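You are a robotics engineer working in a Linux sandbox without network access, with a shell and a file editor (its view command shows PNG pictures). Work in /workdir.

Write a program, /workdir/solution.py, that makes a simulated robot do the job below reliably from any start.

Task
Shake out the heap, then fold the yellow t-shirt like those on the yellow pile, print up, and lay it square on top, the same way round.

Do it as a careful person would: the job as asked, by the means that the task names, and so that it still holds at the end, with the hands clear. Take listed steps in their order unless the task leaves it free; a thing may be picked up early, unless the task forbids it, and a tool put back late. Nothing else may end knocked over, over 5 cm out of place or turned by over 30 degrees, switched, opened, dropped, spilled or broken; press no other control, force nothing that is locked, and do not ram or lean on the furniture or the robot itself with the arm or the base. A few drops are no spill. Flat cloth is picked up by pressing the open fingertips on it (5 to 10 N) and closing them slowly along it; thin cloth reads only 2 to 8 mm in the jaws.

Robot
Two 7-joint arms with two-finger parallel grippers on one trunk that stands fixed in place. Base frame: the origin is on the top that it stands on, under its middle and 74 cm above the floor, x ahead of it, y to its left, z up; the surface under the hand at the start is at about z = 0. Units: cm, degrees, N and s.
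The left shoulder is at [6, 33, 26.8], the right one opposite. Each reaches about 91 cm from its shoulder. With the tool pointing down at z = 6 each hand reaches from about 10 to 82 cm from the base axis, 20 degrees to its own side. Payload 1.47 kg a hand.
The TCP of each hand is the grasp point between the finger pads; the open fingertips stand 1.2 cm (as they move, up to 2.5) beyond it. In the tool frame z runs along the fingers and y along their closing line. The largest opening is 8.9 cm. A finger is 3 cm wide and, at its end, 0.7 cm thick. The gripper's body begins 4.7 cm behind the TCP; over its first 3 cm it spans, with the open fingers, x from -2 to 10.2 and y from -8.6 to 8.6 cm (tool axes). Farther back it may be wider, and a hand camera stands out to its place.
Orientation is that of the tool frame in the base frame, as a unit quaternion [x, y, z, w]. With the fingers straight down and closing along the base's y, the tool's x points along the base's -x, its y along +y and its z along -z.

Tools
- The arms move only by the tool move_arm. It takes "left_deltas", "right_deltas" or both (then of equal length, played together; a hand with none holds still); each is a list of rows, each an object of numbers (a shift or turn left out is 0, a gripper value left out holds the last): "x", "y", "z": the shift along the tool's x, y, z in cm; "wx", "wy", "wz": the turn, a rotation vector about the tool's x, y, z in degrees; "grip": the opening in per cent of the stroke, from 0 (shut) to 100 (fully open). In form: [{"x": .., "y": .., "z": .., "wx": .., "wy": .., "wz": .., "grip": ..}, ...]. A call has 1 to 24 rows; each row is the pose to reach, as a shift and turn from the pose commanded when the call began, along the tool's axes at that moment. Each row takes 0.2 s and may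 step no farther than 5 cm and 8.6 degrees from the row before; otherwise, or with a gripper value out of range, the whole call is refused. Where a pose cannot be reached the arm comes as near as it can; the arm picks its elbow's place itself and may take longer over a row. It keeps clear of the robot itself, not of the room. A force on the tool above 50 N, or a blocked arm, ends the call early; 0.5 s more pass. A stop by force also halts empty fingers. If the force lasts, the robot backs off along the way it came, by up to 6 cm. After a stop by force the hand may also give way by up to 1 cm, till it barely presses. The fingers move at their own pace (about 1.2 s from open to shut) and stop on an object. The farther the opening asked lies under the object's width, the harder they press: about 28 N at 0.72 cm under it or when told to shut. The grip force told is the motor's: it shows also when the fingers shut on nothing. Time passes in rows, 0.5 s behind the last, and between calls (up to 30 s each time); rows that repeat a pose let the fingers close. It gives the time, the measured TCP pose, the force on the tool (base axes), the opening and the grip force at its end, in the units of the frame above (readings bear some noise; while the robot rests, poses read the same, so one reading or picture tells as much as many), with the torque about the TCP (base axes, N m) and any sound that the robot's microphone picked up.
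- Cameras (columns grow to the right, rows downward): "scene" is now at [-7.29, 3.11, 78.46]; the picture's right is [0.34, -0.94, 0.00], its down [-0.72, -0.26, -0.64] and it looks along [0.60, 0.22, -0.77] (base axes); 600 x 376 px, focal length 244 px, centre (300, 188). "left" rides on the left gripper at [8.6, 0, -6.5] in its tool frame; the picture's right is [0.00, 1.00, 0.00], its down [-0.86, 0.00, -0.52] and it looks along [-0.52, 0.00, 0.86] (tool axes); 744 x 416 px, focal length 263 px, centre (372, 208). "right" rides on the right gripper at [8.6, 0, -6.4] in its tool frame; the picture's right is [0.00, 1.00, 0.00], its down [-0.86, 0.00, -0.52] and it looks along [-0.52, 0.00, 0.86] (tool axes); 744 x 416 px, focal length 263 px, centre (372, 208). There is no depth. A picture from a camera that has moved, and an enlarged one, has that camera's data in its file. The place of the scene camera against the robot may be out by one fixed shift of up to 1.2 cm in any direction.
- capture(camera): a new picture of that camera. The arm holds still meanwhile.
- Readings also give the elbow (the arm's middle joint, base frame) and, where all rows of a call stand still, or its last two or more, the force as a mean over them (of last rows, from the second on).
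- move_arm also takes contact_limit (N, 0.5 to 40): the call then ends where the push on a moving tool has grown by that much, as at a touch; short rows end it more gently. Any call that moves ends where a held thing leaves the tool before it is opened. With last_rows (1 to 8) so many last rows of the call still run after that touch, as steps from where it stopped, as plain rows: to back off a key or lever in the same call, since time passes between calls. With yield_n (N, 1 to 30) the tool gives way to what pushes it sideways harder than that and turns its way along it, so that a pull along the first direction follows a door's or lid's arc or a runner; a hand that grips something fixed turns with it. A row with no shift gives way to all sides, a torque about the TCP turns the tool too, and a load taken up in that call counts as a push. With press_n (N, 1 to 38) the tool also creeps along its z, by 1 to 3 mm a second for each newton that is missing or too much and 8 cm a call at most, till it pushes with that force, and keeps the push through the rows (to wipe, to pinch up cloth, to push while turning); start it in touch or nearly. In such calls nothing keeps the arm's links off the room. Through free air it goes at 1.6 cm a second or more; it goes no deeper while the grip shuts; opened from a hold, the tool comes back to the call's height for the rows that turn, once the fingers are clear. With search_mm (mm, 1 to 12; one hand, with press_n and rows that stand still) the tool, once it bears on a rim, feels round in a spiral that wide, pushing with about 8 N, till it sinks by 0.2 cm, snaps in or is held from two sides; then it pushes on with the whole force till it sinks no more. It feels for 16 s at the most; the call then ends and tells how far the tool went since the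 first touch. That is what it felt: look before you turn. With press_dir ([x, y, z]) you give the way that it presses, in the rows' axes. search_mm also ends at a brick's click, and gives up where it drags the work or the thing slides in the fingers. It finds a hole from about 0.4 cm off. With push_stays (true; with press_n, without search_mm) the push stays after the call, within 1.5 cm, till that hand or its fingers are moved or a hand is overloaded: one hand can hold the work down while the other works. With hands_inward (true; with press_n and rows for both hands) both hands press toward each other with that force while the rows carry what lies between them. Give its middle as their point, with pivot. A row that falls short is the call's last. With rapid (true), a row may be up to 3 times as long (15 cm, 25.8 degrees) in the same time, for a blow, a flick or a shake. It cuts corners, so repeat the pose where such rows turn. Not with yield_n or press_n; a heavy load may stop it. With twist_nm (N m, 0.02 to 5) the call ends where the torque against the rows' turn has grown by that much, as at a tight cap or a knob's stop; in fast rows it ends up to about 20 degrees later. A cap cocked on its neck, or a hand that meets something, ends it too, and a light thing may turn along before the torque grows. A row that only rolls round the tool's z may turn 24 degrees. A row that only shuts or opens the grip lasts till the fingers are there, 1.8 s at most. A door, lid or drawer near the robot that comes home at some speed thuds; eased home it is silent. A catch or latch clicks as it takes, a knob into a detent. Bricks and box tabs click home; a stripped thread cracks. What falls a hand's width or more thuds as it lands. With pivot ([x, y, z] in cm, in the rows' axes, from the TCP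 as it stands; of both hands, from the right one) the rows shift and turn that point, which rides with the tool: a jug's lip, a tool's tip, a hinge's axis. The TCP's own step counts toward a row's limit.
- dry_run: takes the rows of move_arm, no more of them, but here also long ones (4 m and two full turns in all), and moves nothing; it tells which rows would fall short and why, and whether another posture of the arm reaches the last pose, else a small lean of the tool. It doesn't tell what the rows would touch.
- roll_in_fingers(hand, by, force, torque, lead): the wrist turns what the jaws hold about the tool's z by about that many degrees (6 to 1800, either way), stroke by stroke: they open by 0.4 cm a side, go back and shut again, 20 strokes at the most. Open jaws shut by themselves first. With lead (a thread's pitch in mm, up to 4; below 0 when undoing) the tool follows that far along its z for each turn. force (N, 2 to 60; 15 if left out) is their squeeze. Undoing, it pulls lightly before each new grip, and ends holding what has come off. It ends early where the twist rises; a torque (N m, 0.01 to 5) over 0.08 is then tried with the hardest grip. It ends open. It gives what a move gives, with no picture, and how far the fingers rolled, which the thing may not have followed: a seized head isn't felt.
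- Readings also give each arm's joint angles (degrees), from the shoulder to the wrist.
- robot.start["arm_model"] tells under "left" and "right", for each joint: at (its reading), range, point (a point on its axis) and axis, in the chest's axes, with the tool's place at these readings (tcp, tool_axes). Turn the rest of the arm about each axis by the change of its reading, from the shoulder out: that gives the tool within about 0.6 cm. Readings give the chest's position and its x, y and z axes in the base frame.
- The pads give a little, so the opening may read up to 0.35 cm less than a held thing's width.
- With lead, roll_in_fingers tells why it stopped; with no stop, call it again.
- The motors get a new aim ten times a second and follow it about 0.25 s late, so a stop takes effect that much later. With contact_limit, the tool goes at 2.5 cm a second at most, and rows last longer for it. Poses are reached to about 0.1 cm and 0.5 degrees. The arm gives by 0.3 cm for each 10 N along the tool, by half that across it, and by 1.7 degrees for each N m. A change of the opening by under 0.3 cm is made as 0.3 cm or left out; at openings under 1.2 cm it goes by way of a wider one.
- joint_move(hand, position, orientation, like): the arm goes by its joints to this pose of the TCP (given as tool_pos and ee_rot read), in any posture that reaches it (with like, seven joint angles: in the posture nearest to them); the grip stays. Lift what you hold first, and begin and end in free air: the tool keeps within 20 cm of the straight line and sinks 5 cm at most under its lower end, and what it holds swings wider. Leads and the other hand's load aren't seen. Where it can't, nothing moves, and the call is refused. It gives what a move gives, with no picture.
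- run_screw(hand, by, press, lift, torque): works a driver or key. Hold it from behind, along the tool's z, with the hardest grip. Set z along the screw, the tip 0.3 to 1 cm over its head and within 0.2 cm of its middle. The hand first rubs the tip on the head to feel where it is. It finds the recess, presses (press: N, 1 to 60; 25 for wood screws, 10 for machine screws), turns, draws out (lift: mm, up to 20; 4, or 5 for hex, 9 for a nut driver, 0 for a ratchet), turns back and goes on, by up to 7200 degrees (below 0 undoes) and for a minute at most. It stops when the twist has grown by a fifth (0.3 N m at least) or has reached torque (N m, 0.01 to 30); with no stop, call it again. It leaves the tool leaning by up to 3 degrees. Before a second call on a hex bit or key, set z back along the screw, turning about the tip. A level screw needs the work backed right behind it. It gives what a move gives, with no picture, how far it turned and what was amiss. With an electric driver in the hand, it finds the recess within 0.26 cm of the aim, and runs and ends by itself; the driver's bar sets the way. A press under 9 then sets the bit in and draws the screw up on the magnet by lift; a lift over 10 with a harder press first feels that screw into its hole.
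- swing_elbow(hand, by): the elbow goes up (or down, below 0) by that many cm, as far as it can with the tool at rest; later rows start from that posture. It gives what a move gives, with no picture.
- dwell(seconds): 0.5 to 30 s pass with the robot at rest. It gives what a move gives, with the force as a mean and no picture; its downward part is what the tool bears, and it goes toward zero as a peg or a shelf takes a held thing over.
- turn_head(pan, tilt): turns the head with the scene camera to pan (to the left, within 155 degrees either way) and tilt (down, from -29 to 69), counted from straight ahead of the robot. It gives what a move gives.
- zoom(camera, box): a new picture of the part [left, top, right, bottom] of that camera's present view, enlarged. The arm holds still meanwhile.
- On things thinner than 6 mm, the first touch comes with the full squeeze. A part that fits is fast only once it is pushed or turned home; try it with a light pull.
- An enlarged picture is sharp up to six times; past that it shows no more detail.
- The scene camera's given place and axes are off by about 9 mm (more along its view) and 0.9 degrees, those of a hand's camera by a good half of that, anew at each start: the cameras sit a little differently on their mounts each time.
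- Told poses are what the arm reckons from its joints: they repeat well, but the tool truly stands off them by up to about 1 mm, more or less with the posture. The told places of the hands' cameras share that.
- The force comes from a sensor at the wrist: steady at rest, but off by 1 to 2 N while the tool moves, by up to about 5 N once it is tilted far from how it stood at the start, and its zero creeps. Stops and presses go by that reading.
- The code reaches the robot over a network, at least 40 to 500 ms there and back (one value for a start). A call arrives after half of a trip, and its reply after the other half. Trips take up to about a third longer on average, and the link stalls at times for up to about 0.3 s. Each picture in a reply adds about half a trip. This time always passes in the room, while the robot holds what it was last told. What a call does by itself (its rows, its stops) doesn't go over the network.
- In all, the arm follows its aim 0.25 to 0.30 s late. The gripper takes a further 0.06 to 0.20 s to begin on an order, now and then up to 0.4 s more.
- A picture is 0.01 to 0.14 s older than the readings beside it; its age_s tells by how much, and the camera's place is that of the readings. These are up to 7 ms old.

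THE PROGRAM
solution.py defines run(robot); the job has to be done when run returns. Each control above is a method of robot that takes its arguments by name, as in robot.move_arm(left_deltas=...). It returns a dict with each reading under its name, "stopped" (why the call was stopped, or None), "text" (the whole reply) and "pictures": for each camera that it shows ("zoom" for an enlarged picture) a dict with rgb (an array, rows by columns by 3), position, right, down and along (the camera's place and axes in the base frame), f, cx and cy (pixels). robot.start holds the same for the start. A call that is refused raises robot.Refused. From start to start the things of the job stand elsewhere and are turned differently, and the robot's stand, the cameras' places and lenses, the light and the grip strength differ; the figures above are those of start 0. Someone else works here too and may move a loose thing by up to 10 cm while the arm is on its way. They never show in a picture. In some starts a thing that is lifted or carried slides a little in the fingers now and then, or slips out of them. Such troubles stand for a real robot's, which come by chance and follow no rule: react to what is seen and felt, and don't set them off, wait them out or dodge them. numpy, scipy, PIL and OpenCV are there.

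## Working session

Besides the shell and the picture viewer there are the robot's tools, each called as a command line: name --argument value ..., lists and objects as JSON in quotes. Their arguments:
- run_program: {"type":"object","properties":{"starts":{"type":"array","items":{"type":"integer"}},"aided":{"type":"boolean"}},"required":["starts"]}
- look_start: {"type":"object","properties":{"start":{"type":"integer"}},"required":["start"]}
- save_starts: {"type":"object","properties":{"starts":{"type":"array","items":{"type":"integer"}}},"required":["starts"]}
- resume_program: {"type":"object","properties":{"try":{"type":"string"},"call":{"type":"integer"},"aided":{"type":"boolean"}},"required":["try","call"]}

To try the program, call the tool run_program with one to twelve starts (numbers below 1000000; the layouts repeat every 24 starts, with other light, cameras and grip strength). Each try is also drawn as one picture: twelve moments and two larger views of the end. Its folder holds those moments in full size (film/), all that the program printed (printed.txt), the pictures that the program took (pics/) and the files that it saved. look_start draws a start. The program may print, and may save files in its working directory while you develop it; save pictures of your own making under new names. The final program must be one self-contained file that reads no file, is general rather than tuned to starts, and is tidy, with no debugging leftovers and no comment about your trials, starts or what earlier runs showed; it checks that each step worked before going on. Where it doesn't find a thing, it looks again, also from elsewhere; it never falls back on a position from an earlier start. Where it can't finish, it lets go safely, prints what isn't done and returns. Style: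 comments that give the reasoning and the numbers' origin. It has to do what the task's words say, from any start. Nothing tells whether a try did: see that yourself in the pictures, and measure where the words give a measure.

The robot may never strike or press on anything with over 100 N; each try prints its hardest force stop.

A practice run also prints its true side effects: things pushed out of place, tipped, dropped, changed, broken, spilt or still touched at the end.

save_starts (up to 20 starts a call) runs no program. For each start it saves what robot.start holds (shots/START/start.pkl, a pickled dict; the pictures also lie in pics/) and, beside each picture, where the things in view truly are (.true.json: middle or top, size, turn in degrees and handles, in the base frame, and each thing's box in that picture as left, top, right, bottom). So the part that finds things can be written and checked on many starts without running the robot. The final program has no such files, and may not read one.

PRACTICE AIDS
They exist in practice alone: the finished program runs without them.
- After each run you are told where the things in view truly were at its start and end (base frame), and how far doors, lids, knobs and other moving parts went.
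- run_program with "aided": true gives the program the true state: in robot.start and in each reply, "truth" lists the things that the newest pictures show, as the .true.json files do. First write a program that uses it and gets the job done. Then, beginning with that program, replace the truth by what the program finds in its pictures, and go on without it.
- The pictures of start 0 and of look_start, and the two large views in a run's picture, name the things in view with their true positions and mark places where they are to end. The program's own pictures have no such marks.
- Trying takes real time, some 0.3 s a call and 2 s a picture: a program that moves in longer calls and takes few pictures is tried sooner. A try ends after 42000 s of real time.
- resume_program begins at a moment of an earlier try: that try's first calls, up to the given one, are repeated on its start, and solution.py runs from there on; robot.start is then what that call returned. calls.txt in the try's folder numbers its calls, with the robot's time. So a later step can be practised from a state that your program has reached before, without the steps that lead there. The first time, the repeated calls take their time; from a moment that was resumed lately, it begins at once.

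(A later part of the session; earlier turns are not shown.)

```bash
cd /workdir; sed -n 1,360p src/d_job.py
```

```text
# ---------------------------------------------------------------------- the job

PILE_TOP = 4.1        # two folded shirts
PACKET_LENGTH = 22.7  # the pile's shirts measure 21.4 cm, and a laid packet ends about 1 cm shorter than folded
FOLD_LINE = LENGTH - PACKET_LENGTH
# A doubled body with its flap is 8 plies in the jaws; without the flap it is 4.
ALL_LAYERS = 0.62
# Opening and press for a pinch through all layers, and what is tried next if it takes too few.
DEEP_PINCHES = ((65, 7), (85, 10), (100, 10))
HALF_INSET, HALF_LEAN = 2.0, 10


def side_tuck(frame, side, hem=0.0, shoulder=41.6):
    """Both hands' works to fold a side under. They pinch the crease at hem and shoulder, lift it
    till the flap hangs free, and lay it down toward the flap, which so trails under the body."""
    tracks = []
    for y, lift in ((hem + 1.8, 10.0), (shoulder - 1.8, 14.5)):
        out, z = np.transpose([(0, 0), (-3, 4), (-lift - 2, lift), (2 - lift, lift - 2), (-1.5, 2.3), (1, 0.9)])
        tracks.append(np.c_[side * (crease_x(y) + out - AJAR * STROKE / 2), y + 0 * z, TIP + z])
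    # The hands draw apart by 1 cm, which keeps the crease straight.
    gap = tracks[1] - tracks[0]
    span = norm(gap[0]) + vec(0, 1, 1, 1, 1, 0.5)
    spread = (span - norm(gap))[:, None] / 2 * unit(gap[0])
    return [(frame.world(track), frame.angle - 90 * side, 15) for track in (tracks[0] - spread, tracks[1] + spread)]


def half_tuck(frame, sides=(-7.5, 7.5), y=FOLD_LINE, opening=DEEP_PINCHES[0][0]):
    """The same across the strip, with the hem as the flap. The jaws close exactly along the strip,
    and the hands lean apart, as they are wider than their grips are far from each other."""
    bite = opening * STROKE / 2
    depth, lift = PACKET_LENGTH - bite, y - bite + 2
    ahead, z = np.transpose([(0, 0), (3, 4), (depth + 2, lift), (depth - 2, lift - 2), (1.5, 3.2), (-1, 1.8)])
    return [(frame.world(np.c_[x - k * HALF_INSET + 0 * z, y + ahead, TIP + z]), frame.angle, 15,
             -k * HALF_LEAN * frame.axes[0], True) for k, x in zip((-1, 1), sides)]


def all_tucks(frame, sides=(1, -1)):
    return [side_tuck(frame, k) for k in sides] + [half_tuck(frame)]


# The ways to hold a packet by its fold: the tool's yaw, and how far it is tipped about the closing line.
HOLDS = np.array(list(product((90, -90), (0, 10, -10, 20, -20, 30, -30, 40, -40))), float)


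def packet_ways(room, hand, fold, options, costs):
    """For each hold, the best of some options to take the shut fingertips through a list of
    stops (ahead of the fold, height, lean toward the collar)."""
    yaws = fold.angle + HOLDS[:, :1]
    upright = tool_axes(np.c_[np.zeros((len(HOLDS), 3)), yaws, HOLDS[:, 1:] * along(yaws[:, 0])])
    ahead, z, lean = np.reshape(options, (-1, 3)).T
    axes = Rotation.from_rotvec(np.outer(lean, np.r_[fold.axes[0], 0]), degrees=True).as_matrix() @ upright[:, None]
    tcp = fold.world(np.c_[0 * z, ahead, z]) - TIP * axes[..., 2]
    paths = pose_of(hand, tcp.reshape(-1, 3), axes.reshape(-1, 3, 3), 0).reshape(-1, len(options[0]), 6)
    paths[..., 3] = np.degrees(np.unwrap(np.radians(paths[..., 3])))
    fine = subdivide(paths, 2)
    rooms = room.clearance(hand, fine, joints_along(hand, fine)).min(-1).reshape(len(HOLDS), -1)
    worths = merit(rooms) - costs
    best = np.arange(len(HOLDS)) * len(options) + worths.argmax(1)
    return Plan(worths.max(1), rooms.ravel()[best], paths[best])


BITES = ((60, 3.8), (75, 4.8))  # opening, and how much of the packet it takes; the second after a poor first
LAY_LEAN, OVERHANG = 50, 2.0


def lifting_ways(room, hand, fold, bite=BITES[0][1]):
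    """The packet is stood up on its collar end. At the grip the tool leans by 8 degrees,
    so that one finger stands on the packet and the other on the table."""
    depth = PACKET_LENGTH - bite
    stops = [(bite, 0.5, 8), (bite + 0.3, 3, 8), (bite + 1.5, 6, 8), (bite + 0.2 * depth, 0.55 * depth, 4),
             (bite + 0.55 * depth, 0.95 * depth, 0), (bite + 0.7 * depth, PILE_TOP + depth + 4, 0)]
    return packet_ways(room, hand, fold, [stops], 0)


def laying_ways(room, hand, fold, bite=BITES[0][1]):
    """The collar end is set down a little too far, and drawn into its place as the fold comes
    down. Where room is short, the lean and that distance give way."""
    end, depth, options, costs = bite - 0.5, PACKET_LENGTH - bite, [], []
    for lean, kept, overhang in product((0, 15, 30, 45, 55), (1, 0.3), sorted({0, 2, 4, OVERHANG})):
        back, last = end + depth + overhang - 2.5 * np.sin(np.radians(lean)), kept * min(lean, 45)
        stops = [(12, depth + 4, 0), (back, depth + 3, lean), (back, depth - 0.5, lean),
                 (end + 0.5 * depth - 0.5, 0.7 * depth - 1, (lean + last) / 2), (end + 2.5, 3.8, last), (end, 1.4, last),
                 (end - 4, 3.5, last)]
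        options.append(np.array(stops) + (0, PILE_TOP, 0))
        costs.append((abs(lean - LAY_LEAN) + abs(last - min(LAY_LEAN, 45))) / 14 + abs(overhang - OVERHANG) / 2)
    return packet_ways(room, hand, fold, options, np.array(costs))


def carry_plan(up, down):
    """The tool holds the packet alike at both ends, so that it hangs straight."""
    worths = np.minimum(up.worth, down.worth) + 0.3 * (up.worth + down.worth) - (HOLDS[:, 1] / 12) ** 2
    best = worths.argmax()
    return Plan(worths[best], min(up.room[best], down.room[best]), (up.paths[best], down.paths[best]))


def lay_profile(depth):
    """(ahead, z) from shaking to lying, for cloth that hangs `depth` cm from the fingertips.
    It touches down at a shallow slope, so the lowest edge trails instead of tucking under,
    and is drawn a little at the end to pull it smooth."""
    top = depth + TIP + 3
    return np.array([[depth / 2, top + 10], [depth + 3, top], [depth - 5, top - 7], [3, TIP + 2.2], [0, TIP + 0.8]])


HEM_SPAN, HEM_DEPTH = 26.5, LENGTH - 2.5  # between the hands, and hanging from them
NARROW = 30
LOAD = [(k * 6.0, depth, 4.0) for k in (1, -1) for depth in (5, 14)]


class Layout:
    """Finds places on the table where the cloth has room and the hands can do their work."""

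    CELL = 3

    def __init__(self, room, things):
        self.room = room
        self.grid = lattice(np.arange(-18, 85, self.CELL), np.arange(-60, 62, self.CELL))
        self.free = np.minimum(room.free(self.grid), norm(self.grid[..., None, :] - things).min(-1) - 4)
        self.reach = {}
        for hand, high in product(HANDS, (False, True)):
            rooms = []
            for turn in (-100, 0, 100) if high else (-120, -60, 0, 60, 120):
                poses = np.concatenate([at_height(self.grid, 46.0 if high else TIP),
                                        bearing(hand, self.grid)[..., None] + turn, 0 * self.grid], -1)
                rooms.append(room.clearance_at(hand, within_reach(hand, poses) if high else poses))
            self.reach[hand, high] = np.maximum(np.max(rooms, 0), -10)

    def value(self, layer, points):
        cells = np.moveaxis((points[..., :2] - self.grid[0, 0]) / self.CELL, -1, 0)
        return ndimage.map_coordinates(layer, cells, order=1, cval=-20)

    def places(self, cloth, tasks, angles, hands=HANDS):
        """For each angle the best frame and its room. cloth: local points that must lie on free
        table; tasks: pairs of lists of local points, one list for each hand."""
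        origins = lattice(np.arange(4, 70, 1.5), np.arange(-44, 46, 1.5)).reshape(-1, 2)
        found = []
        for angle in angles:
            turned = Frame((0, 0), angle)

            def reached(hand, points):
                return np.min([self.value(self.reach[hand, p[2] > 25], origins + p[:2]) for p in turned.world(points)], 0)

            rooms = [self.value(self.free, origins + p) for p in turned.world(cloth)]
            for first, second in tasks:
                rooms.append(np.max([np.minimum(reached(h, first), reached(OTHER[h], second)) for h in hands], 0))
            # Of places that are all roomy enough, the one with the most room all round is taken.
            rooms = np.array(rooms)
            best = np.argmax(np.minimum(rooms.min(0), ENOUGH + 2) + 0.1 * np.minimum(rooms, 12).mean(0))
            found.append((rooms[:, best].min(), Frame(origins[best], angle)))
        return found

    def flat_places(self):
        """Frames for the open shirt, with what each is worth to the folds that follow."""
        tasks = [[work[0][[0, 2, -1]] for work in fold] for fold in all_tucks(Frame((0, 0), 90))]
        tasks.append([np.insert(lay_profile(HEM_DEPTH)[[1, -1]], 0, k * HEM_SPAN / 2, 1) for k in (1, -1)])
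        found = []
        for clear, frame in self.places(PATTERN.outline[::20], tasks, np.arange(-180, 180, 15)):
            if clear > -1:
                worths = [plan_pair(self.room, fold).worth for fold in all_tucks(frame)]
                found.append((min(merit(clear), *worths) + 0.3 * np.mean(worths), frame))
        return found


class Job:
    def __init__(self, robot):
        self.first_pictures = list(robot.start["pictures"].values())
        self.room = find_room(self.first_pictures)
        self.arms = Arms(robot, self.room)
        self.head, self.offsets = None, [np.zeros(2)]
        self.pile = self.pile_views = self.pile_hand = self.layout = self.flat_places = None
        self.done = []  # what was done to the shirt since it was last shaken out

    # ---- looking

    def picture(self, camera):
        return self.arms.call("capture", camera=camera)["pictures"][camera]

    def scene(self, pan, tilt):
        if self.head != (pan, tilt):
            self.arms.call("turn_head", pan=pan, tilt=tilt)
            self.head = pan, tilt
        return self.picture("scene")

    def look_down(self, hand, centre, z, size, turn=0):
        """The patch at a place, seen by a hand's camera from just high enough to show all of it:
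        clear of the fingers the camera sees from 7 degrees one side of straight down to 42 the other.
        turn is the side that the camera should be on, counted from the bearing."""
        height = z + size / 1.02
        views = np.array([pose(hand, centre + (0.39 * (height - z) - 8.6) * along(yaw), height - 6.5, yaw)
                          for yaw in np.arange(0, 360, 20)])
        views = np.r_[views, within_reach(hand, views)]
        worths = merit(self.room.clearance_at(hand, views)) - abs(views[:, 3] - bearing(hand, views) - turn) / (50 if turn else 200)
        self.arms.travel({hand: views[np.argmax(worths)]})
        seen = patches(self.picture(hand), self.room, z)
        return min(seen, key=lambda patch: norm(patch.centre - centre) - patch.area / 30, default=None)

    @staticmethod
    def nearer_hand(point):
        return min(HANDS, key=lambda hand: norm(point - SHOULDER[hand][:2]))

    def measure_packet(self, hand, centre, z, turn=0):
        """Looks at a folded shirt from above, again if it is not in the middle of the view."""
        for _ in range(3):
            patch = self.look_down(hand, centre, z, 38, turn)
            if patch is None:
                break
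            if not patch.cut and norm(patch.centre - centre) < 4:
                return Packet(patch)
            centre = patch.centre
        raise Trouble("no folded shirt is seen there")

    def find_pile(self, pictures):
        """The first yellow patch that proves from near to be a square packet, and the hand that saw it."""
        seen = [patch for picture in pictures for patch in patches(picture, self.room, PILE_TOP)]
        for patch in sorted(seen, key=lambda p: -p.box()[3] - min(len(p.printed()), 200) / 1000):
            hand = self.nearer_hand(patch.centre)
            try:
                pile = self.measure_packet(hand, patch.centre, PILE_TOP)
            except Trouble:
                continue
            if pile.fill > 0.87:
                return pile, hand
        return None, None

    def survey(self):
        """Finds the pile and what else lies on the table, and where the shirt can be folded."""
        pictures = []
        for views in (((-115, 58), (-55, 58), (0, 58)), ((-150, 50), (-85, 66), (-25, 45), (55, 58), (115, 58))):
            self.arms.park()
            fresh = [self.picture(hand) for hand in HANDS] + [self.scene(*view) for view in views]
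            pictures += fresh
            self.room = self.arms.room = find_room(self.first_pictures + pictures)
            self.pile, self.pile_hand = self.find_pile(fresh)
            if self.pile:
                break
        else:
            raise Trouble("the yellow pile was not found")
        patch = self.pile.patch
        things = [other_things(picture, self.room) for picture in pictures + [patch.picture]]
        self.layout = Layout(self.room, np.concatenate(things + [patch.points[::23], patch.outline[::6]]))
        down, self.flat_places = laying_ways(self.room, self.pile_hand, self.pile_fold()), []
        for worth, frame in self.layout.flat_places():
            up = lifting_ways(self.room, self.pile_hand, Frame(frame.world((0, FOLD_LINE)), frame.angle))
            self.flat_places.append((worth + 0.5 * carry_plan(up, down).worth, frame))
        self.arms.park()

    def measure_pile(self):
        """Two looks with the hand turned opposite ways, so that the error of the camera's mount cancels."""
        first = self.measure_packet(self.pile_hand, self.pile.origin, PILE_TOP, 90)
        second = self.measure_packet(self.pile_hand, first.origin, PILE_TOP, -90)
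        self.pile_views, self.pile = (first, second), copy(second)
        Frame.__init__(self.pile, (first.origin + second.origin) / 2, first.angle + wrap(second.angle - first.angle) / 2)

    def trued(self, picture):
        """A picture of the head's camera, shifted by what the hands' cameras found it to be off."""
        offset = np.median(self.offsets, 0)
        return dict(picture, position=picture["position"] + np.r_[offset, 0], offset=offset)

    def off_pile(self, points):
        """How far points lie outside the pile's rectangle (negative: inside)."""
        return (abs(self.pile.local(points)) - (self.pile.width / 2, self.pile.length / 2)).max(-1)

    def look(self):
        """The loose shirt as the head sees it, enlarged; None if it is nowhere beside the pile."""
        for pan, tilt in ((0, 58), (40, 58), (-40, 58), (0, 40), (-90, 62), (-140, 58), (100, 62)):
            picture = self.trued(self.scene(pan, tilt))
            loose = [p for p in patches(picture, self.room, 0.5) if p.area * np.mean(self.off_pile(p.points) > 5) > 60]
            if loose and not loose[0].cut:
                pixels = project(picture, at_height(loose[0].outline, 0.5))
                box = np.r_[np.maximum(pixels.min(0) - 12, 0), np.minimum(pixels.max(0) + 12, picture["rgb"].shape[1::-1])]
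                enlarged = self.arms.call("zoom", camera="scene", box=box.astype(int).tolist())["pictures"]["zoom"]
                return min(patches(self.trued(enlarged), self.room, 0.5) + loose[:1],
                           key=lambda p: norm(p.centre - loose[0].centre) + 3 * (p is loose[0]))
        return None

    # ---- gripping

    def hover(self, patch, grips, near):
        """Goes over the grips, where each hand's camera tells how far the place is to be corrected."""
        self.arms.travel({hand: raised(grip, HOVER - TIP) for hand, grip in grips.items()})
        return {hand: self.correction(patch, hand, grip[:2], near) for hand, grip in grips.items()}

    def take(self, patch, paths, opening=AJAR, crease=False):
        """Pinches at the start of each path; a hand that comes up empty tries farther in.
        At a crease the finger on the body's side keeps its place, and both hands are corrected
        alike, so that the crease keeps its direction. Gives the corrections."""
        arms = self.arms
        draws = {h: crease * unit(path[1, :2] - path[0, :2]) * opening * STROKE / 2 for h, path in paths.items()}
        starts = {hand: shifted(path[0], -draws[hand]) for hand, path in paths.items()}
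        shifts = self.hover(patch, starts, 11.0 if crease else 9.0)
        if crease:
            shifts = dict.fromkeys(shifts, np.mean(list(shifts.values()), 0))
        empty = list(paths)
        for deeper in (0.0, 1.0, 2.0):
            grips = {h: shifted(starts[h], shifts[h] + deeper * patch.inward(starts[h][:2], 5.0)[0]) for h in empty}
            arms.pinch(grips, opening, {hand: np.r_[draws[hand], 0] for hand in empty})
            empty = [hand for hand in empty if not arms.holds(hand)]
            if not empty:
                return shifts
            arms.let_go(empty, opening)
        raise Trouble("the cloth would not be pinched")

    def correction(self, patch, hand, point, near):
        shift, agreement = realign(patch, self.picture(hand), point, near)
        if agreement < 0.85 or abs(shift).max() > 6:
            raise Trouble("the cloth is not where it was seen")
        if "offset" in patch.picture:
            self.offsets.append(patch.picture["offset"] + shift)
        return shift

    @staticmethod
    def rim_grip(patch, point):
        """Just inside the rim, closing across it: that takes the edge and little else."""
        point = patch.outline[np.argmin(norm(patch.outline - point))]
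        inward = patch.inward(point, 3.5)[0]
        return point + 1.6 * inward, heading(inward)

    def shake(self, tops, times):
        beat = vec(-11, -11, 0, 0)
        self.arms.play({h: top + np.outer(np.tile(beat, times), vec(0, 0, 1, 0, 0, 0)) for h, top in tops.items()})

    # ---- opening the heap

    def trail_plan(self, patch, tip, hand):
        """A way to lift the shirt by one tip and draw it out toward that hand's own side."""
        point, closing = self.rim_grip(patch, tip)
        idle = standing(elbow_up(OTHER[hand], self.arms.rest_pose(OTHER[hand])))
        task = [(0, 0, 12), (0, 50, 58)], [(0, 30, TIP), (0, 46, TIP)]
        cloth = list(product((-9, 0, 9), (10, 20, 30, 40, 52))) + [(0, 0)]
        plans = []
        for clear, frame in self.layout.places(cloth, [task], -90 * SIDE[hand] + vec(-20, -10, 0, 10, 20), [hand]):
            points = np.r_[at_height([point, point], vec(TIP, 16)), frame.world([(0, 36, 66), (0, 52, 57), (0, 0, 12)])]
            # The tool turns with the arm, as a twist does no harm to cloth hanging from one tip.
            turn = bearing(hand, points) - bearing(hand, point)
            plan = best_together({hand: ways_to_work(self.room, hand, points, closing + turn, 45), OTHER[hand]: idle})
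            plans.append(Plan(plan.worth + merit(clear), plan.room, {hand: plan.paths[hand]}))
        return max(plans, key=lambda plan: plan.worth)

    def trail(self, patch, paths):
        """Lifts, shakes and draws out the shirt. What hung lowest then lies farthest from the hand."""
        (hand, path), = paths.items()
        self.take(patch, paths)
        self.arms.follow({hand: path[1:3]}, 11, exact=8)
        self.shake({hand: path[2]}, 2)
        self.arms.follow({hand: path[3]}, 7, exact=8)
        self.arms.follow({hand: path[4]})
        self.arms.check_hold([hand])
        patch = self.look()
        if patch is None:
            raise Trouble("the shirt is not in view")
        return hand, patch, patch.farthest(lambda p: norm(p - path[4, :2]))

    def shake_out(self, patch):
        """Hung from any point, a shirt's lowest point is one of its corners, and hung from that,
        the corner across from it. Ends with the shirt laid down from these two."""
        arms, heaped, self.done = self.arms, patch.area < 500, []
        if heaped:
            patch = self.look_down(self.nearer_hand(patch.centre), patch.centre, 1.0, 34) or patch
            arms.park([OTHER[self.nearer_hand(patch.centre)]])
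```

```bash
cd /workdir; sed -n 361,710p src/d_job.py
```

```text
            tips = sorted(patch.tips(), key=lambda tip: patch.inward(tip, 6.0)[1])
        else:
            # What hung lowest between two hands is a corner already.
            a, b = patch.ends()
            tips = sorted(patch.tips(), key=lambda tip: -abs(Frame(a, heading(b - a)).local(tip)[0]))
        plans = [self.trail_plan(patch, tip, self.nearer_hand(patch.centre if heaped else tip)) for tip in tips[:3]]
        plan = max(plans, key=lambda plan: min(plan.room, 1.0), default=Plan(0, -9, None))
        if plan.room < TOO_TIGHT:
            self.fetch(patch)
            return
        for count in range(3):
            hand, patch, tip = self.trail(patch, plan.paths)
            held = arms.pose(hand)
            # From corner to corner the shirt reaches 43 cm and more from under the raised hand.
            if count == 2 or (count >= heaped and norm(tip - held[:2]) > 41):
                break
            plan = self.trail_plan(patch, tip, OTHER[hand])
            need(plan.room)
            arms.let_go([hand])
            arms.park([hand])
        paths = self.spread_plan([self.rim_grip(patch, tip), (held[:2], held[3] - 90)], hand)
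        self.take(patch, {OTHER[hand]: paths[OTHER[hand]]})
        self.spread(paths, 2)
        self.done = ["heap"]

    def fetch(self, patch):
        """Brings a shirt from the pile or from a corner of the table to its middle."""
        arms = self.arms
        if patch is None:
            point, floor = self.pile.origin, PILE_TOP + 1.0
        else:
            points = patch.points[::7]
            point = points[np.argmax(np.minimum(np.minimum(-patch.outside(points), self.off_pile(points) - 2), 4)
                                     + np.minimum(self.room.free(points), 12) / 3)]
            floor = 1.0
        hand = self.nearer_hand(point)
        ways = ways_to_work(self.room, hand, at_height([point, point], vec(floor + TIP, 36)), 0, 90)
        best = np.argmax(merit(ways.rooms) - ways.costs / 4)
        need(ways.rooms[best])
        grip, top = ways.paths[best]
        arms.travel({hand: raised(grip, HOVER - TIP)})
        arms.pinch({hand: grip}, 65)
        arms.check_hold([hand])
        self.done = []
        arms.follow({hand: top})
        self.set_down(hand)

    def set_down(self, hand):
        arms = self.arms
        spot = pose(hand, vec(34, 6 * SIDE[hand]), 36)
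        arms.travel({hand: spot}, [(0, 10, 4)])
        arms.follow({hand: raised(spot, -27)}, 7)
        arms.let_go([hand])
        arms.park()

    @staticmethod
    def carry_works(grips, frame, sign, span, depth, slack):
        """Both hands' ways from their grips up to the shaking and down into a frame;
        sign tells on which side of the frame the first grip ends."""
        (a, _), (b, _) = grips
        turn = wrap(heading(sign * frame.axes[0]) - heading(a - b))
        profile = lay_profile(depth)
        middle = ((a + b) / 2 + frame.world((0, profile[0, 0]))) / 2
        works = []
        for k, (point, closing) in zip((1, -1), grips):
            halfway = middle + k * along(heading(a - b) + turn / 2) * norm(a - b) / 2
            points = np.r_[at_height([point, point, halfway], vec(TIP, 14, 0.7 * profile[0, 1])),
                           frame.world(np.insert(profile, 0, k * sign * span / 2, 1))]
            works.append((points, closing + turn * np.r_[0, 0, 0.5, np.ones(len(profile))], slack))
        return works, turn

    def best_carry(self, candidates, holder=None):
        """candidates: (worth of the place, works, turn). Plans the likeliest few in full.
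        holder is the hand that has the second grip already."""
        plans = []
        for place, works, turn in sorted(candidates, key=lambda c: abs(c[2]) / 60 - c[0])[:30]:
            if len(plans) >= 7 and max(plan.room for plan in plans) > 0:
                break
            if holder:
                holding = self.arms.pose(holder), self.arms.joints(holder)
                plan = best_together({OTHER[holder]: ways_to_work(self.room, OTHER[holder], *works[0]),
                                      holder: ways_to_work(self.room, holder, *works[1], holding=holding)})
            else:
                plan = plan_pair(self.room, works)
            plans.append(plan._replace(worth=place + plan.worth - abs(turn) / 90))
        plan = max(plans, key=lambda plan: (plan.room > TOO_TIGHT, plan.worth), default=Plan(0, -9, None))
        need(plan.room)
        return plan.paths

    def spread_plan(self, grips, holder=None, span=None, liking=0.0):
        span, depth = span or float(np.clip(norm(grips[0][0] - grips[1][0]) + 5, 30, 50)), 33.0
        lay = [np.insert(lay_profile(depth)[[1, -1]], 0, k * span / 2, 1) for k in (1, -1)]
        regrip = [[(k * 14, depth - 5, TIP), (k * span / 2, 0, TIP)] for k in (1, -1)]
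        rim = subdivide(np.array([(0, -8), (8, -8), (span / 2 + 2, 0), (span / 2, 14), (14, depth), (0, depth)]), 2)
        angles = np.r_[-45:46:15, 150:211:15]
        candidates = []
        for (clear, frame), sign in product(self.layout.places(np.r_[rim, rim * (-1, 1)], [lay, regrip], angles), (1, -1)):
            works, turn = self.carry_works(grips, frame, sign, span, depth, 60)
            if abs(turn) < 150 and clear > -2:
                # Drawn toward the robot, the far end lies where it is best seen and reached.
                candidates.append((merit(clear) - abs(wrap(frame.angle)) / 180 + liking * sign, works, turn))
        return self.best_carry(candidates, holder)

    def spread(self, paths, shakes):
        """Lifts the shirt by both grips, draws it taut, shakes it and lays it down."""
        arms = self.arms
        outward = {hand: unit(paths[hand][3, :2] - paths[OTHER[hand]][3, :2]) for hand in HANDS}
        planned = norm(paths[LEFT][3, :2] - paths[RIGHT][3, :2])
        span = min(norm(arms.pose(LEFT)[:2] - arms.pose(RIGHT)[:2]), planned)

        def at_span(index):
            return {hand: shifted(paths[hand][index], outward[hand] * (span - planned) / 2) for hand in HANDS}

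        arms.follow({hand: np.r_[paths[hand][1:3], [top]] for hand, top in at_span(3).items()}, 9)
        # The cloth gives about 1 cm a newton, and a pinch holds at least 5 N.
        while True:
            arms.check_hold(HANDS)
            pull = -np.mean([arms.reading(hand, "force")[:2] @ outward[hand] for hand in HANDS])
            if pull > 1.0 or span > planned + 6:
                break
            span += 2.5 if planned > 35 else 1.5
            arms.follow(at_span(3))
        span -= np.clip(pull - 0.8, 0, 2.5) * planned / 60
        if shakes:
            self.shake(at_span(3), shakes)
        laying = arms.sidestep(at_span(slice(4, None)))
        arms.follow({hand: path[0] for hand, path in laying.items()}, 7)
        arms.follow({hand: path[1:] for hand, path in laying.items()})
        arms.check_hold(HANDS)
        arms.let_go(HANDS)
        arms.park()

    def by_hem(self, patch, body):
        """Lays the shirt from its hem corners into a place for folding. It is turned over if it
        lies open without showing its print; under a collar flap the print cannot be told."""
        inset, grips = NARROW * STROKE / 2 - 0.4, []
        for k in (1, -1):
            way = unit(vec(k, -1))
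            corner = patch.rim_from(body, HEM_CORNER * (k, 1) - 6 * way, way)
            grips.append((body.world(corner - inset * way), heading(way @ body.axes)))
        face_down = patch.rim_from(body, vec(0, 20), vec(0, 1))[1] > 37 and len(patch.printed()) < FULL_PRINT / 3
        candidates = []
        for (worth, frame), sign in product(self.flat_places, (1, -1)):
            works, turn = self.carry_works(grips, Frame(frame.world((0, 1)), frame.angle), sign, HEM_SPAN, HEM_DEPTH, 30)
            if abs(turn) < 150:
                candidates.append((worth + 5 * sign * (-1 if face_down else 1), works, turn))
        paths = self.best_carry(candidates)
        self.take(patch, paths, NARROW)
        self.spread(paths, 0)

    def by_sleeves(self, patch, tips, span):
        face_down = len(patch.printed()) < FULL_PRINT / 3
        paths = self.spread_plan([self.rim_grip(patch, tip) for tip in tips], span=span - 5, liking=2 if face_down else -2)
        self.take(patch, paths)
        self.spread(paths, 1)

    def by_diagonal(self, patch, corners):
        paths = self.spread_plan([self.rim_grip(patch, corner) for corner in corners])
        self.take(patch, paths)
        self.spread(paths, 2)

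    def open_further(self, patch):
        """Lays the shirt down once more, from the best two corners that it shows; False if there are none."""
        done, body, shirt = self.done, find_hem(patch), Shirt(patch)
        known = shirt.misfit < 2.4
        tops = known and done[-2:] != ["sleeves"] * 2 and shirt.top_grips()
        # What the hem's corners have left crooked, though print up, lies at the hem itself.
        again = done[-1] == "hem" and tops and len(patch.printed()) > FULL_PRINT
        if body and not again and done[-3:] != ["hem"] * 3:
            done.append("hem")
            self.by_hem(patch, body)
            return True
        if tops:
            done.append("sleeves")
            self.by_sleeves(patch, *tops)
            return True
        for k in (1, -1):
            corners = [shirt.free_corner(point) for point in (HEM_CORNER * (k, 1), SLEEVE_TIP * (-k, 1))]
            if known and all(corner is not None for corner in corners) and done[-1] != "diagonal":
                done.append("diagonal")
                self.by_diagonal(patch, corners)
                return True
        return False

    # ---- folding

    def plan_fold(self, works):
        plan = plan_pair(self.room, works)
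        need(plan.room)
        return plan.paths

    def tuck(self, paths):
        """Lifts the pinched crease, lays it down over its flap and lets go."""
        self.arms.follow({hand: path[1:3] for hand, path in paths.items()}, 4.0)
        self.peek("hang")
        self.arms.follow({hand: path[3:] for hand, path in paths.items()}, 3.0)
        self.arms.check_hold(HANDS)
        self.arms.let_go(HANDS, NARROW)

    def fold_side(self, shirt):
        k, patch = shirt.open_sides[0], shirt.patch
        hem, shoulder = (patch.rim_from(shirt, vec(k * crease_x(y), y), vec(0, way))[1] for y, way in ((8, -1), (34, 1)))
        self.done.append("side")
        paths = self.plan_fold(side_tuck(shirt, k, hem, shoulder))
        shifts = self.take(patch, paths, crease=True)
        self.tuck({hand: shifted(path, shifts[hand]) for hand, path in paths.items()})
        self.arms.park()

    def fold_across(self, shirt):
        """Folds the hem half under, and gives the packet's middle. Flaps that are not caught in the
        pinch would swing open as the strip hangs, so a thin pinch is smoothed out and made anew."""
        arms, patch, y = self.arms, shirt.patch, shirt.neck - PACKET_LENGTH
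        sides = [patch.rim_from(shirt, vec(0, y), vec(k, 0))[0] for k in (-1, 1)]
        self.done.append("across")
        paths = self.plan_fold(half_tuck(shirt, sides, y))
        shift = np.mean(list(self.hover(patch, {hand: path[0] for hand, path in paths.items()}, 26.0).values()), 0)
        grips = {hand: shifted(raised(path[0], 0.3), shift) for hand, path in paths.items()}
        for opening, force in DEEP_PINCHES:
            arms.pinch(grips, opening, force=force)
            if all(arms.holds(hand, ALL_LAYERS) for hand in HANDS) or (opening, force) == DEEP_PINCHES[-1]:
                break
            arms.splay({"press_n": 4}, HANDS, 0, opening)
        arms.check_hold(HANDS)
        # The way up and down depends on how much cloth the jaws have gathered.
        for track, *_ in half_tuck(shirt, sides, y, opening):
            paths[min(HANDS, key=lambda hand: norm(paths[hand][0, :2] - track[0, :2]))][:, :3] = track
        self.tuck({hand: shifted(path, shift) for hand, path in paths.items()})
        return shirt.world((0, y + PACKET_LENGTH / 2))

    # ---- stacking

    def pile_fold(self):
        return Frame(self.pile.world((0, -PACKET_LENGTH / 2)), self.pile.angle)

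    def carry(self, packet):
        """Takes the packet by the middle of its fold, as only one hand reaches the pile, and lays it there."""
        arms, hand, goal = self.arms, self.pile_hand, self.pile_fold()
        first = self.done.count("stack") == 1
        opening, bite = BITES[0 if first else 1]
        plan = carry_plan(lifting_ways(self.room, hand, packet.fold, bite), laying_ways(self.room, hand, goal, bite))
        need(plan.room)
        up, down = plan.paths
        # The inner finger keeps its place on the packet while the outer one sweeps the fold in.
        closing = tool_axes(up[0])[:, 1]
        draw = closing * np.sign(closing[:2] @ packet.axes[1]) * (1, 1, -1) * opening * STROKE / 2
        start = up[0] - np.r_[draw, 0, 0, 0]
        shift = self.hover(packet.patch, {hand: start}, 12.0)[hand]
        arms.pinch({hand: shifted(start, shift)}, opening, {hand: draw})
        if not arms.holds(hand, ALL_LAYERS if first else 0.1):
            raise Trouble("the pinch has not taken all of the packet's layers")
        arms.follow({hand: shifted(up[1:], shift)}, 3.5)
        arms.check_hold([hand])
        self.peek("lifted")
        arms.travel({hand: down[0]}, LOAD)
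        arms.check_hold([hand])
        self.done.append("laid")
        arms.follow({hand: down[:2]}, 3.5)
        self.peek("over")
        arms.follow({hand: down[2:-1]}, 2.5)
        # The lower finger stays clear of the pile as the jaws open, and is drawn out level.
        rise = 0.3 + 1.6 * abs(arms.axes(hand)[2, 1])
        back, z = np.transpose([(0.2, 0.3 * rise), (0.5, 0.7 * rise), (1, rise), (1.3, rise), (2.3, rise + 0.5),
                                (3.5, rise + 0.7), (4.7, rise + 1.2), (5, 5.5), (5, 9.5)])
        arms.play({hand: arms.pose(hand) + np.c_[np.outer(-back, goal.axes[1]), z, np.zeros((len(z), 3))]}, {hand: 36})

    def smooth(self, y=7.0):
        """Hanging from one point leaves the collar drawn together; two fingertips stroke it apart."""
        arms, hand = self.arms, self.pile_hand
        ways = ways_to_work(self.room, hand, self.pile.world([(0, y, PILE_TOP + TIP + 1)] * 2), self.pile.angle + 90, 15)
        best = np.argmax(merit(ways.rooms) - ways.costs)
        if ways.rooms[best] > TOO_TIGHT:
            arms.travel({hand: raised(ways.paths[best, 0], 8)})
            arms.splay(arms.touch({hand: ways.paths[best, 0]}, 50, 4), [hand], 50, 90)
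            arms.let_go([hand], 90)

    def flaw_on_pile(self):
        """What is amiss with the shirt on the pile, seen from where the bare pile was seen; or None."""
        for bare, turn in zip(self.pile_views[::-1], (-90, 90)):
            patch = self.look_down(self.pile_hand, self.pile.origin, PILE_TOP, 38, turn)
        return None

    def stack(self, middle):
        """True if the packet there is neat, and then lies well on the pile."""
        self.done.append("stack")
        self.arms.park([OTHER[self.pile_hand]])
        packet = self.measure_packet(self.pile_hand, middle, 1.5)
        self.carry(packet)
        self.smooth()
        flaw = self.flaw_on_pile()
        self.arms.park()
        return not flaw

    # ---- the whole

    def recover(self):
        """Sets down whatever is held, and clears the view."""
        arms = self.arms
        low = [hand for hand in HANDS if arms.pose(hand)[2] < 16]
        high = [hand for hand in HANDS if arms.holds(hand) and hand not in low]
        if low + high[1:]:
            arms.let_go(low + high[1:])
        arms.park([hand for hand in HANDS if hand not in high[:1]])
        if high:
            self.done = []
            self.set_down(high[0])

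    def step(self):
        """Looks at the shirt and does the next thing to it. True once it lies well on the pile."""
        patch, done = self.look(), self.done
        if patch is None and "laid" not in done:
            raise Trouble("the shirt is not in view")
        if patch is None or self.off_pile(patch.points).min() < -5:
            self.fetch(patch)
            return False
        if "across" in done and done.count("stack") < 3 and patch.area < 550:
            return self.stack(patch.centre)
        shirt = FaceUp(patch)
        if done and done.count("side") < 4 and done.count("across") < 3 and self.foldable(shirt):
            if shirt.open_sides:
                self.fold_side(shirt)
                return False
            self.measure_pile()
            return self.stack(self.fold_across(shirt))
        if not 0 < len(done) < 8 or not self.open_further(patch):
            self.shake_out(patch)
        return False

    def foldable(self, shirt):
        return not shirt.flaw and all(plan_pair(self.room, works).room > TOO_TIGHT for works in all_tucks(shirt, shirt.open_sides))

    def work(self):
        self.survey()
        troubled = False
        for _ in range(30):
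            try:
                if troubled:
                    self.recover()
                troubled = False
                if self.step():
                    return
            except Trouble as trouble:
                print("trying again:", trouble)
                troubled = True
        raise Trouble("the shirt is not folded and on the pile")

    def peek(self, tag):
        pass
```

```bash
cd /workdir; cat src/y_log.py src/z17.py; cat work/build.sh
```

```text
# ================================================================ trial harness (not part of the final program)
import pickle, time, traceback, json
HEAPS = [(51.2,29.5),(43.6,-3.6),(51.6,27.2),(43.6,5.2),(48.1,-4.7),(45.8,15.9),(46.5,0.1),(47.3,28.1),(47.4,11.3),(48.8,0.5),(46.3,-3.6),(52.1,34.9),
         (44.3,8.7),(37.4,29.2),(47.9,12.3),(43.1,-6.6),(38.4,22.8),(41.3,20.7),(47.0,16.0),(45.9,18.8),(39.7,24.8),(44.4,-4.0),(47.5,19.0),(37.8,2.5)]
class T:
    truth = {}; n = 0; k = 0; t0 = time.time(); tag = ''; job = None
def log(*a):
    with open('log.txt', 'a') as f: print(*[np.round(x, 1).tolist() if isinstance(x, (np.ndarray, float, np.floating)) else x for x in a], file=f)
def note_truth(r):
    by = {}
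    for t in r.get('truth') or []: by.setdefault(t['name'], []).append(t)
    T.truth.update(by); return by
def shirt_truth(): return T.truth.get('yellow t-shirt', [dict(top_z=-1)])[0]
_call = Arms.call
def call(self, control, **a):
    try: r = _call(self, control, **a)
    except Exception as e:
        log('REFUSED', control, repr(e)[:300]); raise
    T.n += 1; by = note_truth(r); L = self.last
    if control in ('capture', 'zoom'):
        name = a['camera'] if control == 'capture' else 'zoom'
        p = dict(r['pictures'][name]); T.k += 1
        p['jpg'] = cv2.imencode('.jpg', p.pop('rgb')[..., ::-1], [1, 96, cv2.IMWRITE_JPEG_SAMPLING_FACTOR, cv2.IMWRITE_JPEG_SAMPLING_FACTOR_444])[1].tobytes()
        p.update(truth=by, call=T.n, reading={k: v for k, v in L.items() if k not in ('pictures', 'text', 'truth', 'arm_model')})
        pickle.dump(p, open(f'p{T.k:03d}_{T.tag}_{name}.pkl', 'wb'))
        t = by.get('yellow t-shirt')
        log(f'[{T.n}] pic {T.k} {name}', *( ['TRUE', t[0].get('own_corners'), t[0].get('neck'), str(t[0].get('lies_open')), t[0].get('top_z')] if t else []))
    elif control != 'dry_run':
        out = [f"[{T.n} t={L['clock']} r={time.time()-T.t0:.0f}] {control[:4]}", {k: (np.round(v).astype(int).tolist() if k == 'like' else v) for k, v in a.items() if 'deltas' not in k and k not in ('position', 'orientation', 'hand')} or '']
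        for h in HANDS:
            if h + '_deltas' in a or a.get('hand') == h:
                p = self.pose(h); e = links(h, elbow_up(h, p))[0][3]
                out += [h[0].upper(), len(a.get(h + '_deltas', [])), p, 'w', str(L[h + '_gripper_width']), 'F', L[h + '_force'], 'el', int(norm(self.reading(h, 'elbow') - e)), 'c', float(self.room.clearance(h, p, self.joints(h))), 'j', np.round(self.reading(h, 'joint angles')).astype(int)]
        log(*out, 'STOPPED ' + str(r['stopped']) if r.get('stopped') else '')
    return r
Arms.call = call
def traced(cls, name, show=None):
    f = getattr(cls, name)
    def g(self, *a, **k):
        old, T.tag = T.tag, (name if name not in ('look', 'take', 'correction', 'look_down', 'measure_packet', 'trail', 'spread', 'hover') else T.tag + '-' + name[:4]); log('>>', name); t = time.process_time()
        try: r = f(self, *a, **k)
        except Trouble as e:
            log('<< TROUBLE', name, e); raise
        finally: T.tag = old
        if show: log('<<', name, *show(r), 'cpu', time.process_time() - t)
        return r
    setattr(cls, name, g)
def layout_of(robot):
    note_truth(robot.start)
    if 'yellow t-shirt' in T.truth: c = shirt_truth()['centre'][:2]
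    else: c = None
    return None if c is None else int(np.argmin(norm(np.array(HEAPS) - c)))
_need = need
def need(c):
    if c < 2: log('   need', float(c))
    T.needs.append(round(float(c), 1)); _need(c)
T.needs = []
_realign = realign
def realign(patch, picture, point, near):
    r = _realign(patch, picture, point, near); log('   realign', point, r[0], round(float(r[1]), 3)); return r
def peek(self, tag):
    old, T.tag = T.tag, tag
    try:
        h = RIGHT; p = self.arms.pose(h)
        self.picture(h)
        pic = self.scene(float(np.clip(np.round(heading(p[:2]) / 20) * 20, -150, 150)) if tag != 'lifted' else 0, 58)
        c = project(pic, p[:3] - (0, 0, 0 if tag == 'laid' else 10))
        box = np.clip(np.r_[c - (110, 70), c + (110, 70)], 0, (600, 376, 600, 376)).astype(int)
        if box[2] - box[0] > 30 and box[3] - box[1] > 30: self.arms.call('zoom', camera='scene', box=box.tolist())
    finally: T.tag = old
Job.peek = peek
for n in ('survey', 'look', 'take', 'shake_out', 'trail', 'spread', 'fold_side', 'fold_across', 'carry', 'smooth', 'flaw_on_pile', 'measure_pile', 'recover', 'look_down', 'by_hem', 'by_sleeves', 'by_diagonal', 'fetch', 'set_down'): traced(Job, n)
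traced(Job, 'best_carry', lambda r: [r[LEFT][[0, -1]], r[RIGHT][[0, -1]]])
traced(Job, 'measure_packet', lambda p: [p.origin, float(p.angle), p.width, p.length, str(round(p.fill, 3)), 'print', p.local(np.median(p.patch.printed(), 0)), 'widths', np.ptp(p.sides, axis=1), 'top', shirt_truth()['top_z']])
traced(Arms, 'joint_plan', lambda r: [float(r[0]), len(r[1])])
_foldable = Job.foldable
def foldable(self, s):
    r = _foldable(self, s)
    if s.misfit < 0.95 or r: log('   FACE', s.origin, float(s.angle), 'mis', str(round(s.misfit, 2)), 'open', s.open_sides, 'neck', s.neck, 'gap', s.gaps.max(), s.flaw, r, *[np.array([s.patch.rim_from(s, vec(0, y), vec(k, 0))[0] for y in (3, 12, 21, 30, 38)]) for k in (-1, 1)])
    return r
Job.foldable = foldable
def hours(): return (time.time() - T.t0) / 3600 if not hasattr(T.job.arms.robot, 'swings') else T.job.arms.last['clock'] / 170
T.out, T.second = [], False
_step, _recover = Job.step, Job.recover
def step(self):
    if hours() > (2.75 if T.second else 3.0 if 'side' in self.done else 2.6): raise RuntimeError('out of time')
    return _step(self)
def recover(self):
    T.fails = getattr(T, 'fails', 0) + 1
    if T.fails > 6: raise RuntimeError('too many troubles')
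    _recover(self)
Job.step, Job.recover = step, recover
def peek(self, tag):
    if tag == 'hang' and self.done[-1] != 'across': return
    old, T.tag = T.tag, tag
    try:
        p = self.arms.pose(RIGHT); self.picture(RIGHT)
        if tag == 'hang': self.picture(LEFT); p = (p + self.arms.pose(LEFT)) / 2
        pan = float(np.clip(np.round(heading(p[:2]) / 20) * 20, -150, 150))
        pic = self.scene(*((pan, 58) if abs(pan) > 30 else (0, 58)))
        c = project(pic, p[:3] - (0, 0, 11))
        box = np.clip(np.r_[c - (100, 63), c + (100, 63)], 0, (600, 376, 600, 376)).astype(int)
        if box[2] - box[0] > 30 and box[3] - box[1] > 30: self.arms.call('zoom', camera='scene', box=box.tolist())
    finally: T.tag = old
Job.peek = peek
def result(job, tag):
    t = shirt_truth(); T.out.append(f"{tag}{round(t['top_z'] - 4.1, 1)}")
    if 'corners' in t:
        p = max(T.truth['folded yellow t-shirt'], key=lambda t: t['centre'][2]); f = Frame(p['centre'][:2], p['yaw'] + 90)
        log('RESULT', tag, 'corners', f.local(np.array(t['corners'])), 'own', f.local(np.array(t['own_corners'])), 'neck', f.local(np.array(t['neck'])), 'top', t['top_z'], 'pile err', f.local(job.pile.origin), float(wrap(job.pile.angle - f.angle)))
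def glance(job, tag):
    T.tag = tag; job.look_down(RIGHT, job.pile.origin, PILE_TOP, 38, -90); result(job, tag)
def stack(self, middle):
    self.done.append('stack'); self.arms.park([OTHER[self.pile_hand]]); T.tag = 'packet'
    packet = self.measure_packet(self.pile_hand, middle, 1.5); T.out.append(f"w{packet.width:.1f}x{packet.length:.1f}/{shirt_truth()['top_z']}")
    self.carry(packet); glance(self, 'laid')
    self.smooth(); self.flaw_on_pile(); result(self, 'smoothed')
    if hours() < 3.1:
        self.smooth(-6.0); glance(self, 'again')
    self.arms.park()
    if hours() < 2.6:
        T.second = True; return False
    return True
Job.stack = stack
A, B = (6.9, 7.8), (7.35, 7.35)
P0, P1, P2, P3 = ((45, 14), (65, 7), (85, 10), (100, 10)), ((65, 7), (85, 10), (100, 14)), ((80, 7), (100, 10), (70, 16)), ((65, 12), (100, 7), (80, 16))
PLANS = {  # crease, pinches, inset, lay lean, overhang
    2: (A, P1, 2, 55, 2), 7: (A, P2, 2, 0, 7), 11: (B, P0, 2, 30, 2), 13: (A, P3, 3, 55, 7), 16: (B, P1, 3, 30, 7), 18: (A, P2, 3, 0, 2),
    6: (A, P1, 2, 0, 7), 9: (B, P2, 2, 55, 2), 10: (A, P0, 3, 55, 7), 14: (A, P3, 2, 30, 2), 21: (B, P3, 2, 30, 7), 23: (A, P1, 3, 0, 2)}
def run(robot):
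    global CREASE, DEEP_PINCHES, HALF_INSET, HALF_LEAN, LAY_LEAN, OVERHANG
    s = layout_of(robot); CREASE, DEEP_PINCHES, HALF_INSET, LAY_LEAN, OVERHANG = PLANS.get(s, PLANS[2]); HALF_LEAN = 10 if HALF_INSET == 2 else 15
    log('layout', s, PLANS.get(s)); T.job = job = Job(robot)
    _survey = job.survey
    def survey():
        _survey(); log('room', job.room.angle, job.room.low, job.room.high); log('pile truth', T.truth.get('folded yellow t-shirt'))
        log('places', [(round(float(w), 1), int(f.angle), f.world((0, 21)).round().tolist()) for w, f in job.flat_places])
    job.survey = survey
    try:
        job.work(); log('DONE', job.done)
    except Exception as e:
        log(traceback.format_exc()); print('failed:', repr(e)[:100])
        try: T.tag = 'fail'; job.scene(0, 58)
        except Exception: pass
    print(*job.done, *T.out); log('NEEDS', sorted(T.needs)[:6])
#!/bin/bash
# usage: build.sh [extra files...]
cd /workdir; cat src/a_geo.py src/b_see.py src/b_see2.py src/c_arm.py src/d_job.py "$@" > solution.py; python3 -m py_compile solution.py
```

```bash
cd /workdir; cat work/t44.py; K=3 N=6 python3 work/t44.py 017 'packet-meas-look_right|laid-look_right|again-look_right' 57 58 69 71 54; for s in 54 62; do echo == $s; grep -E '>>|<<|STOPPED|FACE|REFUSED' runs/017_start$s/log.txt | grep -vE 'look|take|joint_plan|best_carry' | cut -c1-200 | head -70; done
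```

```text
"""top views of packets: args run regex starts"""
exec(open('/workdir/work/view.py').read())
r=int(sys.argv[1]); ims=[];L=[]; K=int(os.environ.get('K',10))
for s in sys.argv[3:]:
    for f in sorted(glob.glob(f'/workdir/runs/{r:03d}_start{s}/p*.pkl')):
        if re.search(sys.argv[2],os.path.basename(f)):
            p=load(f); t=p['truth'].get('yellow t-shirt'); piles=p['truth'].get('folded yellow t-shirt')
            if t:
                t=t[0]; c=np.array(t['centre'][:2]); n=np.array(t['neck'][:2]); fr=Frame(c,heading(n-c)); z=2.0
                if piles and norm(np.array(piles[0]['centre'][:2])-c)<10: fr=Frame(piles[0]['centre'][:2],piles[0]['yaw']+90); z=6
            else: continue
            g=at_height(fr.world(lattice(np.arange(17,-17,-1/K),np.arange(-16,16,1/K))[...,::-1]),z)
            im=np.dstack([sample(p,bgr(p)[...,k],g,0) for k in range(3)]); im=np.clip(im*215/max(np.percentile(im[...,2],97),1),0,255).astype(np.uint8)
            if z>3: cv2.rectangle(im,(int(K*(16-9.45)),int(K*(17-11.45))),(int(K*(16+9.45)),int(K*(17+11.45))),(255,0,0),1)
            ims.append(im); L.append(f'{s}:{p["call"]} '+os.path.basename(f)[5:-4][:14]+f' z{t["top_z"]}')
print(len(ims)); sheet(ims,'work/a.png',int(os.environ.get('N',6)),None,L)
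17
== 54
>> survey
>> measure_packet
<< measure_packet [-30.6, -42.7] -56.4 18.3 21.2 0.923 print [-0.5, -3.9] widths [17.0, 17.3, 17.5, 17.7, 18.2, 18.3] top 6.5 cpu 0.3
>> shake_out
>> trail
>> trail
>> spread
   FACE [52.1, 14.4] -120.8 mis 0.82 open [1] neck 49.0 gap 5.0 its print does not show in its place False [-7.8, -7.0, -7.3, -7.5, -7.5] [2.8, 12.6, 17.1, 15.9, 6.8]
>> by_sleeves
>> spread
   FACE [46.8, 17.6] -123.8 mis 0.75 open [1, -1] neck 34.8 gap 10.5 its print does not show in its place False [-15.3, -15.6, -16.0, -18.9, 0.0] [16.3, 15.9, 15.9, 21.8, 0.0]
>> by_hem
>> spread
   FACE [40.4, 24.1] -105.4 mis 0.51 open [1, -1] neck 43.8 gap 1.100000023841858 None True [-15.4, -15.7, -16.2, -21.3, -17.0] [16.9, 16.3, 15.9, 20.7, 16.7]
>> fold_side
   FACE [40.6, 24.3] -105.8 mis 0.4 open [-1] neck 44.0 gap 0.5 None True [-14.6, -14.8, -15.9, -21.0, -16.4] [6.8, 7.2, 7.3, 7.5, 7.7]
>> fold_side
   FACE [42.1, 24.0] -106.9 mis 0.45 open [] neck 44.0 gap 0.30000001192092896 None True [-6.8, -7.2, -7.3, -7.6, -8.0] [8.2, 8.1, 8.3, 7.9, 8.1]
>> measure_pile
>> measure_packet
<< measure_packet [-29.3, -42.4] -55.4 17.8 21.8 0.925 print [-0.2, -4.3] widths [16.9, 16.7, 17.3, 17.3, 17.5, 17.8] top 2.7 cpu 1.1
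>> measure_packet
<< measure_packet [-31.0, -41.9] -55.0 17.5 21.2 0.94 print [-0.2, -3.7] widths [16.8, 17.0, 17.2, 17.3, 17.5, 17.3] top 2.7 cpu 0.3
>> fold_across
>> measure_packet
<< measure_packet [33.0, -2.7] -105.9 17.2 22.8 0.908 print [-0.2, -3.2] widths [15.8, 16.1, 16.3, 16.8, 17.0, 17.0] top 3.6 cpu 0.1
>> carry
[171 t=314.6 r=6862] move  R 5 [-21.4, -54.6, 28.6, 34.6, 0.2, -0.2] w 0.67 F [0.3, 0.1, -0.6] el 2 c 1.6 j [151, -44, 49, 130, 32, 84, 152] STOPPED stopped in row 5 (right hand): the arm was blocked 
<< TROUBLE carry a move was stopped: stopped in row 5 (right hand): the arm was blocked (upper arm on something outside); the commanded pose is now the measured one
>> recover
>> set_down
>> shake_out
>> trail
>> trail
>> spread
>> by_sleeves
>> spread
== 62
>> survey
>> measure_packet
<< measure_packet [-23.8, -34.6] -46.3 18.2 21.1 0.918 print [-0.5, -3.9] widths [17.1, 17.3, 17.5, 17.8, 18.1, 18.1] top 6.5 cpu 0.2
>> shake_out
>> trail
>> trail
>> spread
>> by_sleeves
>> spread
>> by_hem
>> spread
   FACE [15.5, 7.9] 3.8 mis 0.64 open [1, -1] neck 45.3 gap 0.8999999761581421 None True [-14.9, -15.6, -14.5, -16.2, -17.6] [15.3, 14.9, 16.2, 21.8, 18.8]
>> fold_side
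   FACE [14.7, 9.6] 3.8 mis 0.8 open [-1] neck 46.5 gap 1.100000023841858 its print does not show in its place False [-12.7, -12.6, -11.6, -14.4, -15.5] [7.8, 7.1, 7.2, 7.3, 7.6]
>> shake_out
>> trail
>> trail
>> spread
   FACE [42.1, 40.1] -118.5 mis 0.91 open [-1] neck 48.3 gap 6.0 its print does not show in its place False [0.0, -15.6, -15.9, -11.4, -9.5] [6.9, 7.3, 7.3, 7.1, 7.6]
>> by_sleeves
>> spread
   FACE [15.5, 5.3] 42.4 mis 0.9 open [1] neck 44.7 gap 3.700000047683716 its print does not show in its place False [-7.9, -7.2, -7.3, -6.8, -7.9] [4.7, 16.0, 11.6, 15.4, 17.5]
>> shake_out
>> trail
>> spread
>> by_sleeves
>> spread
>> shake_out
>> trail
>> spread
>> by_sleeves
>> spread
   FACE [40.9, 38.0] -118.5 mis 0.77 open [-1] neck 43.4 gap 10.399999618530273 its print does not show in its place False [0.0, -1.1, -8.0, -13.1, -12.7] [7.1, 7.1, 7.2, 7.5, 7.8]
>> shake_out
>> trail
>> spread
```

View /workdir/work/a.png

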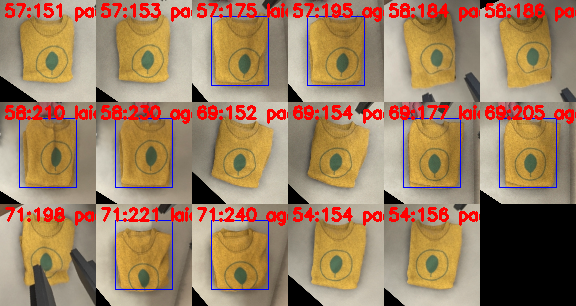

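```bash
cd /workdir; K=10 N=4 python3 work/t44.py 017 'again-look_right' 50 55 59 61 64 66 57 58 69 71
```

```text
10
```

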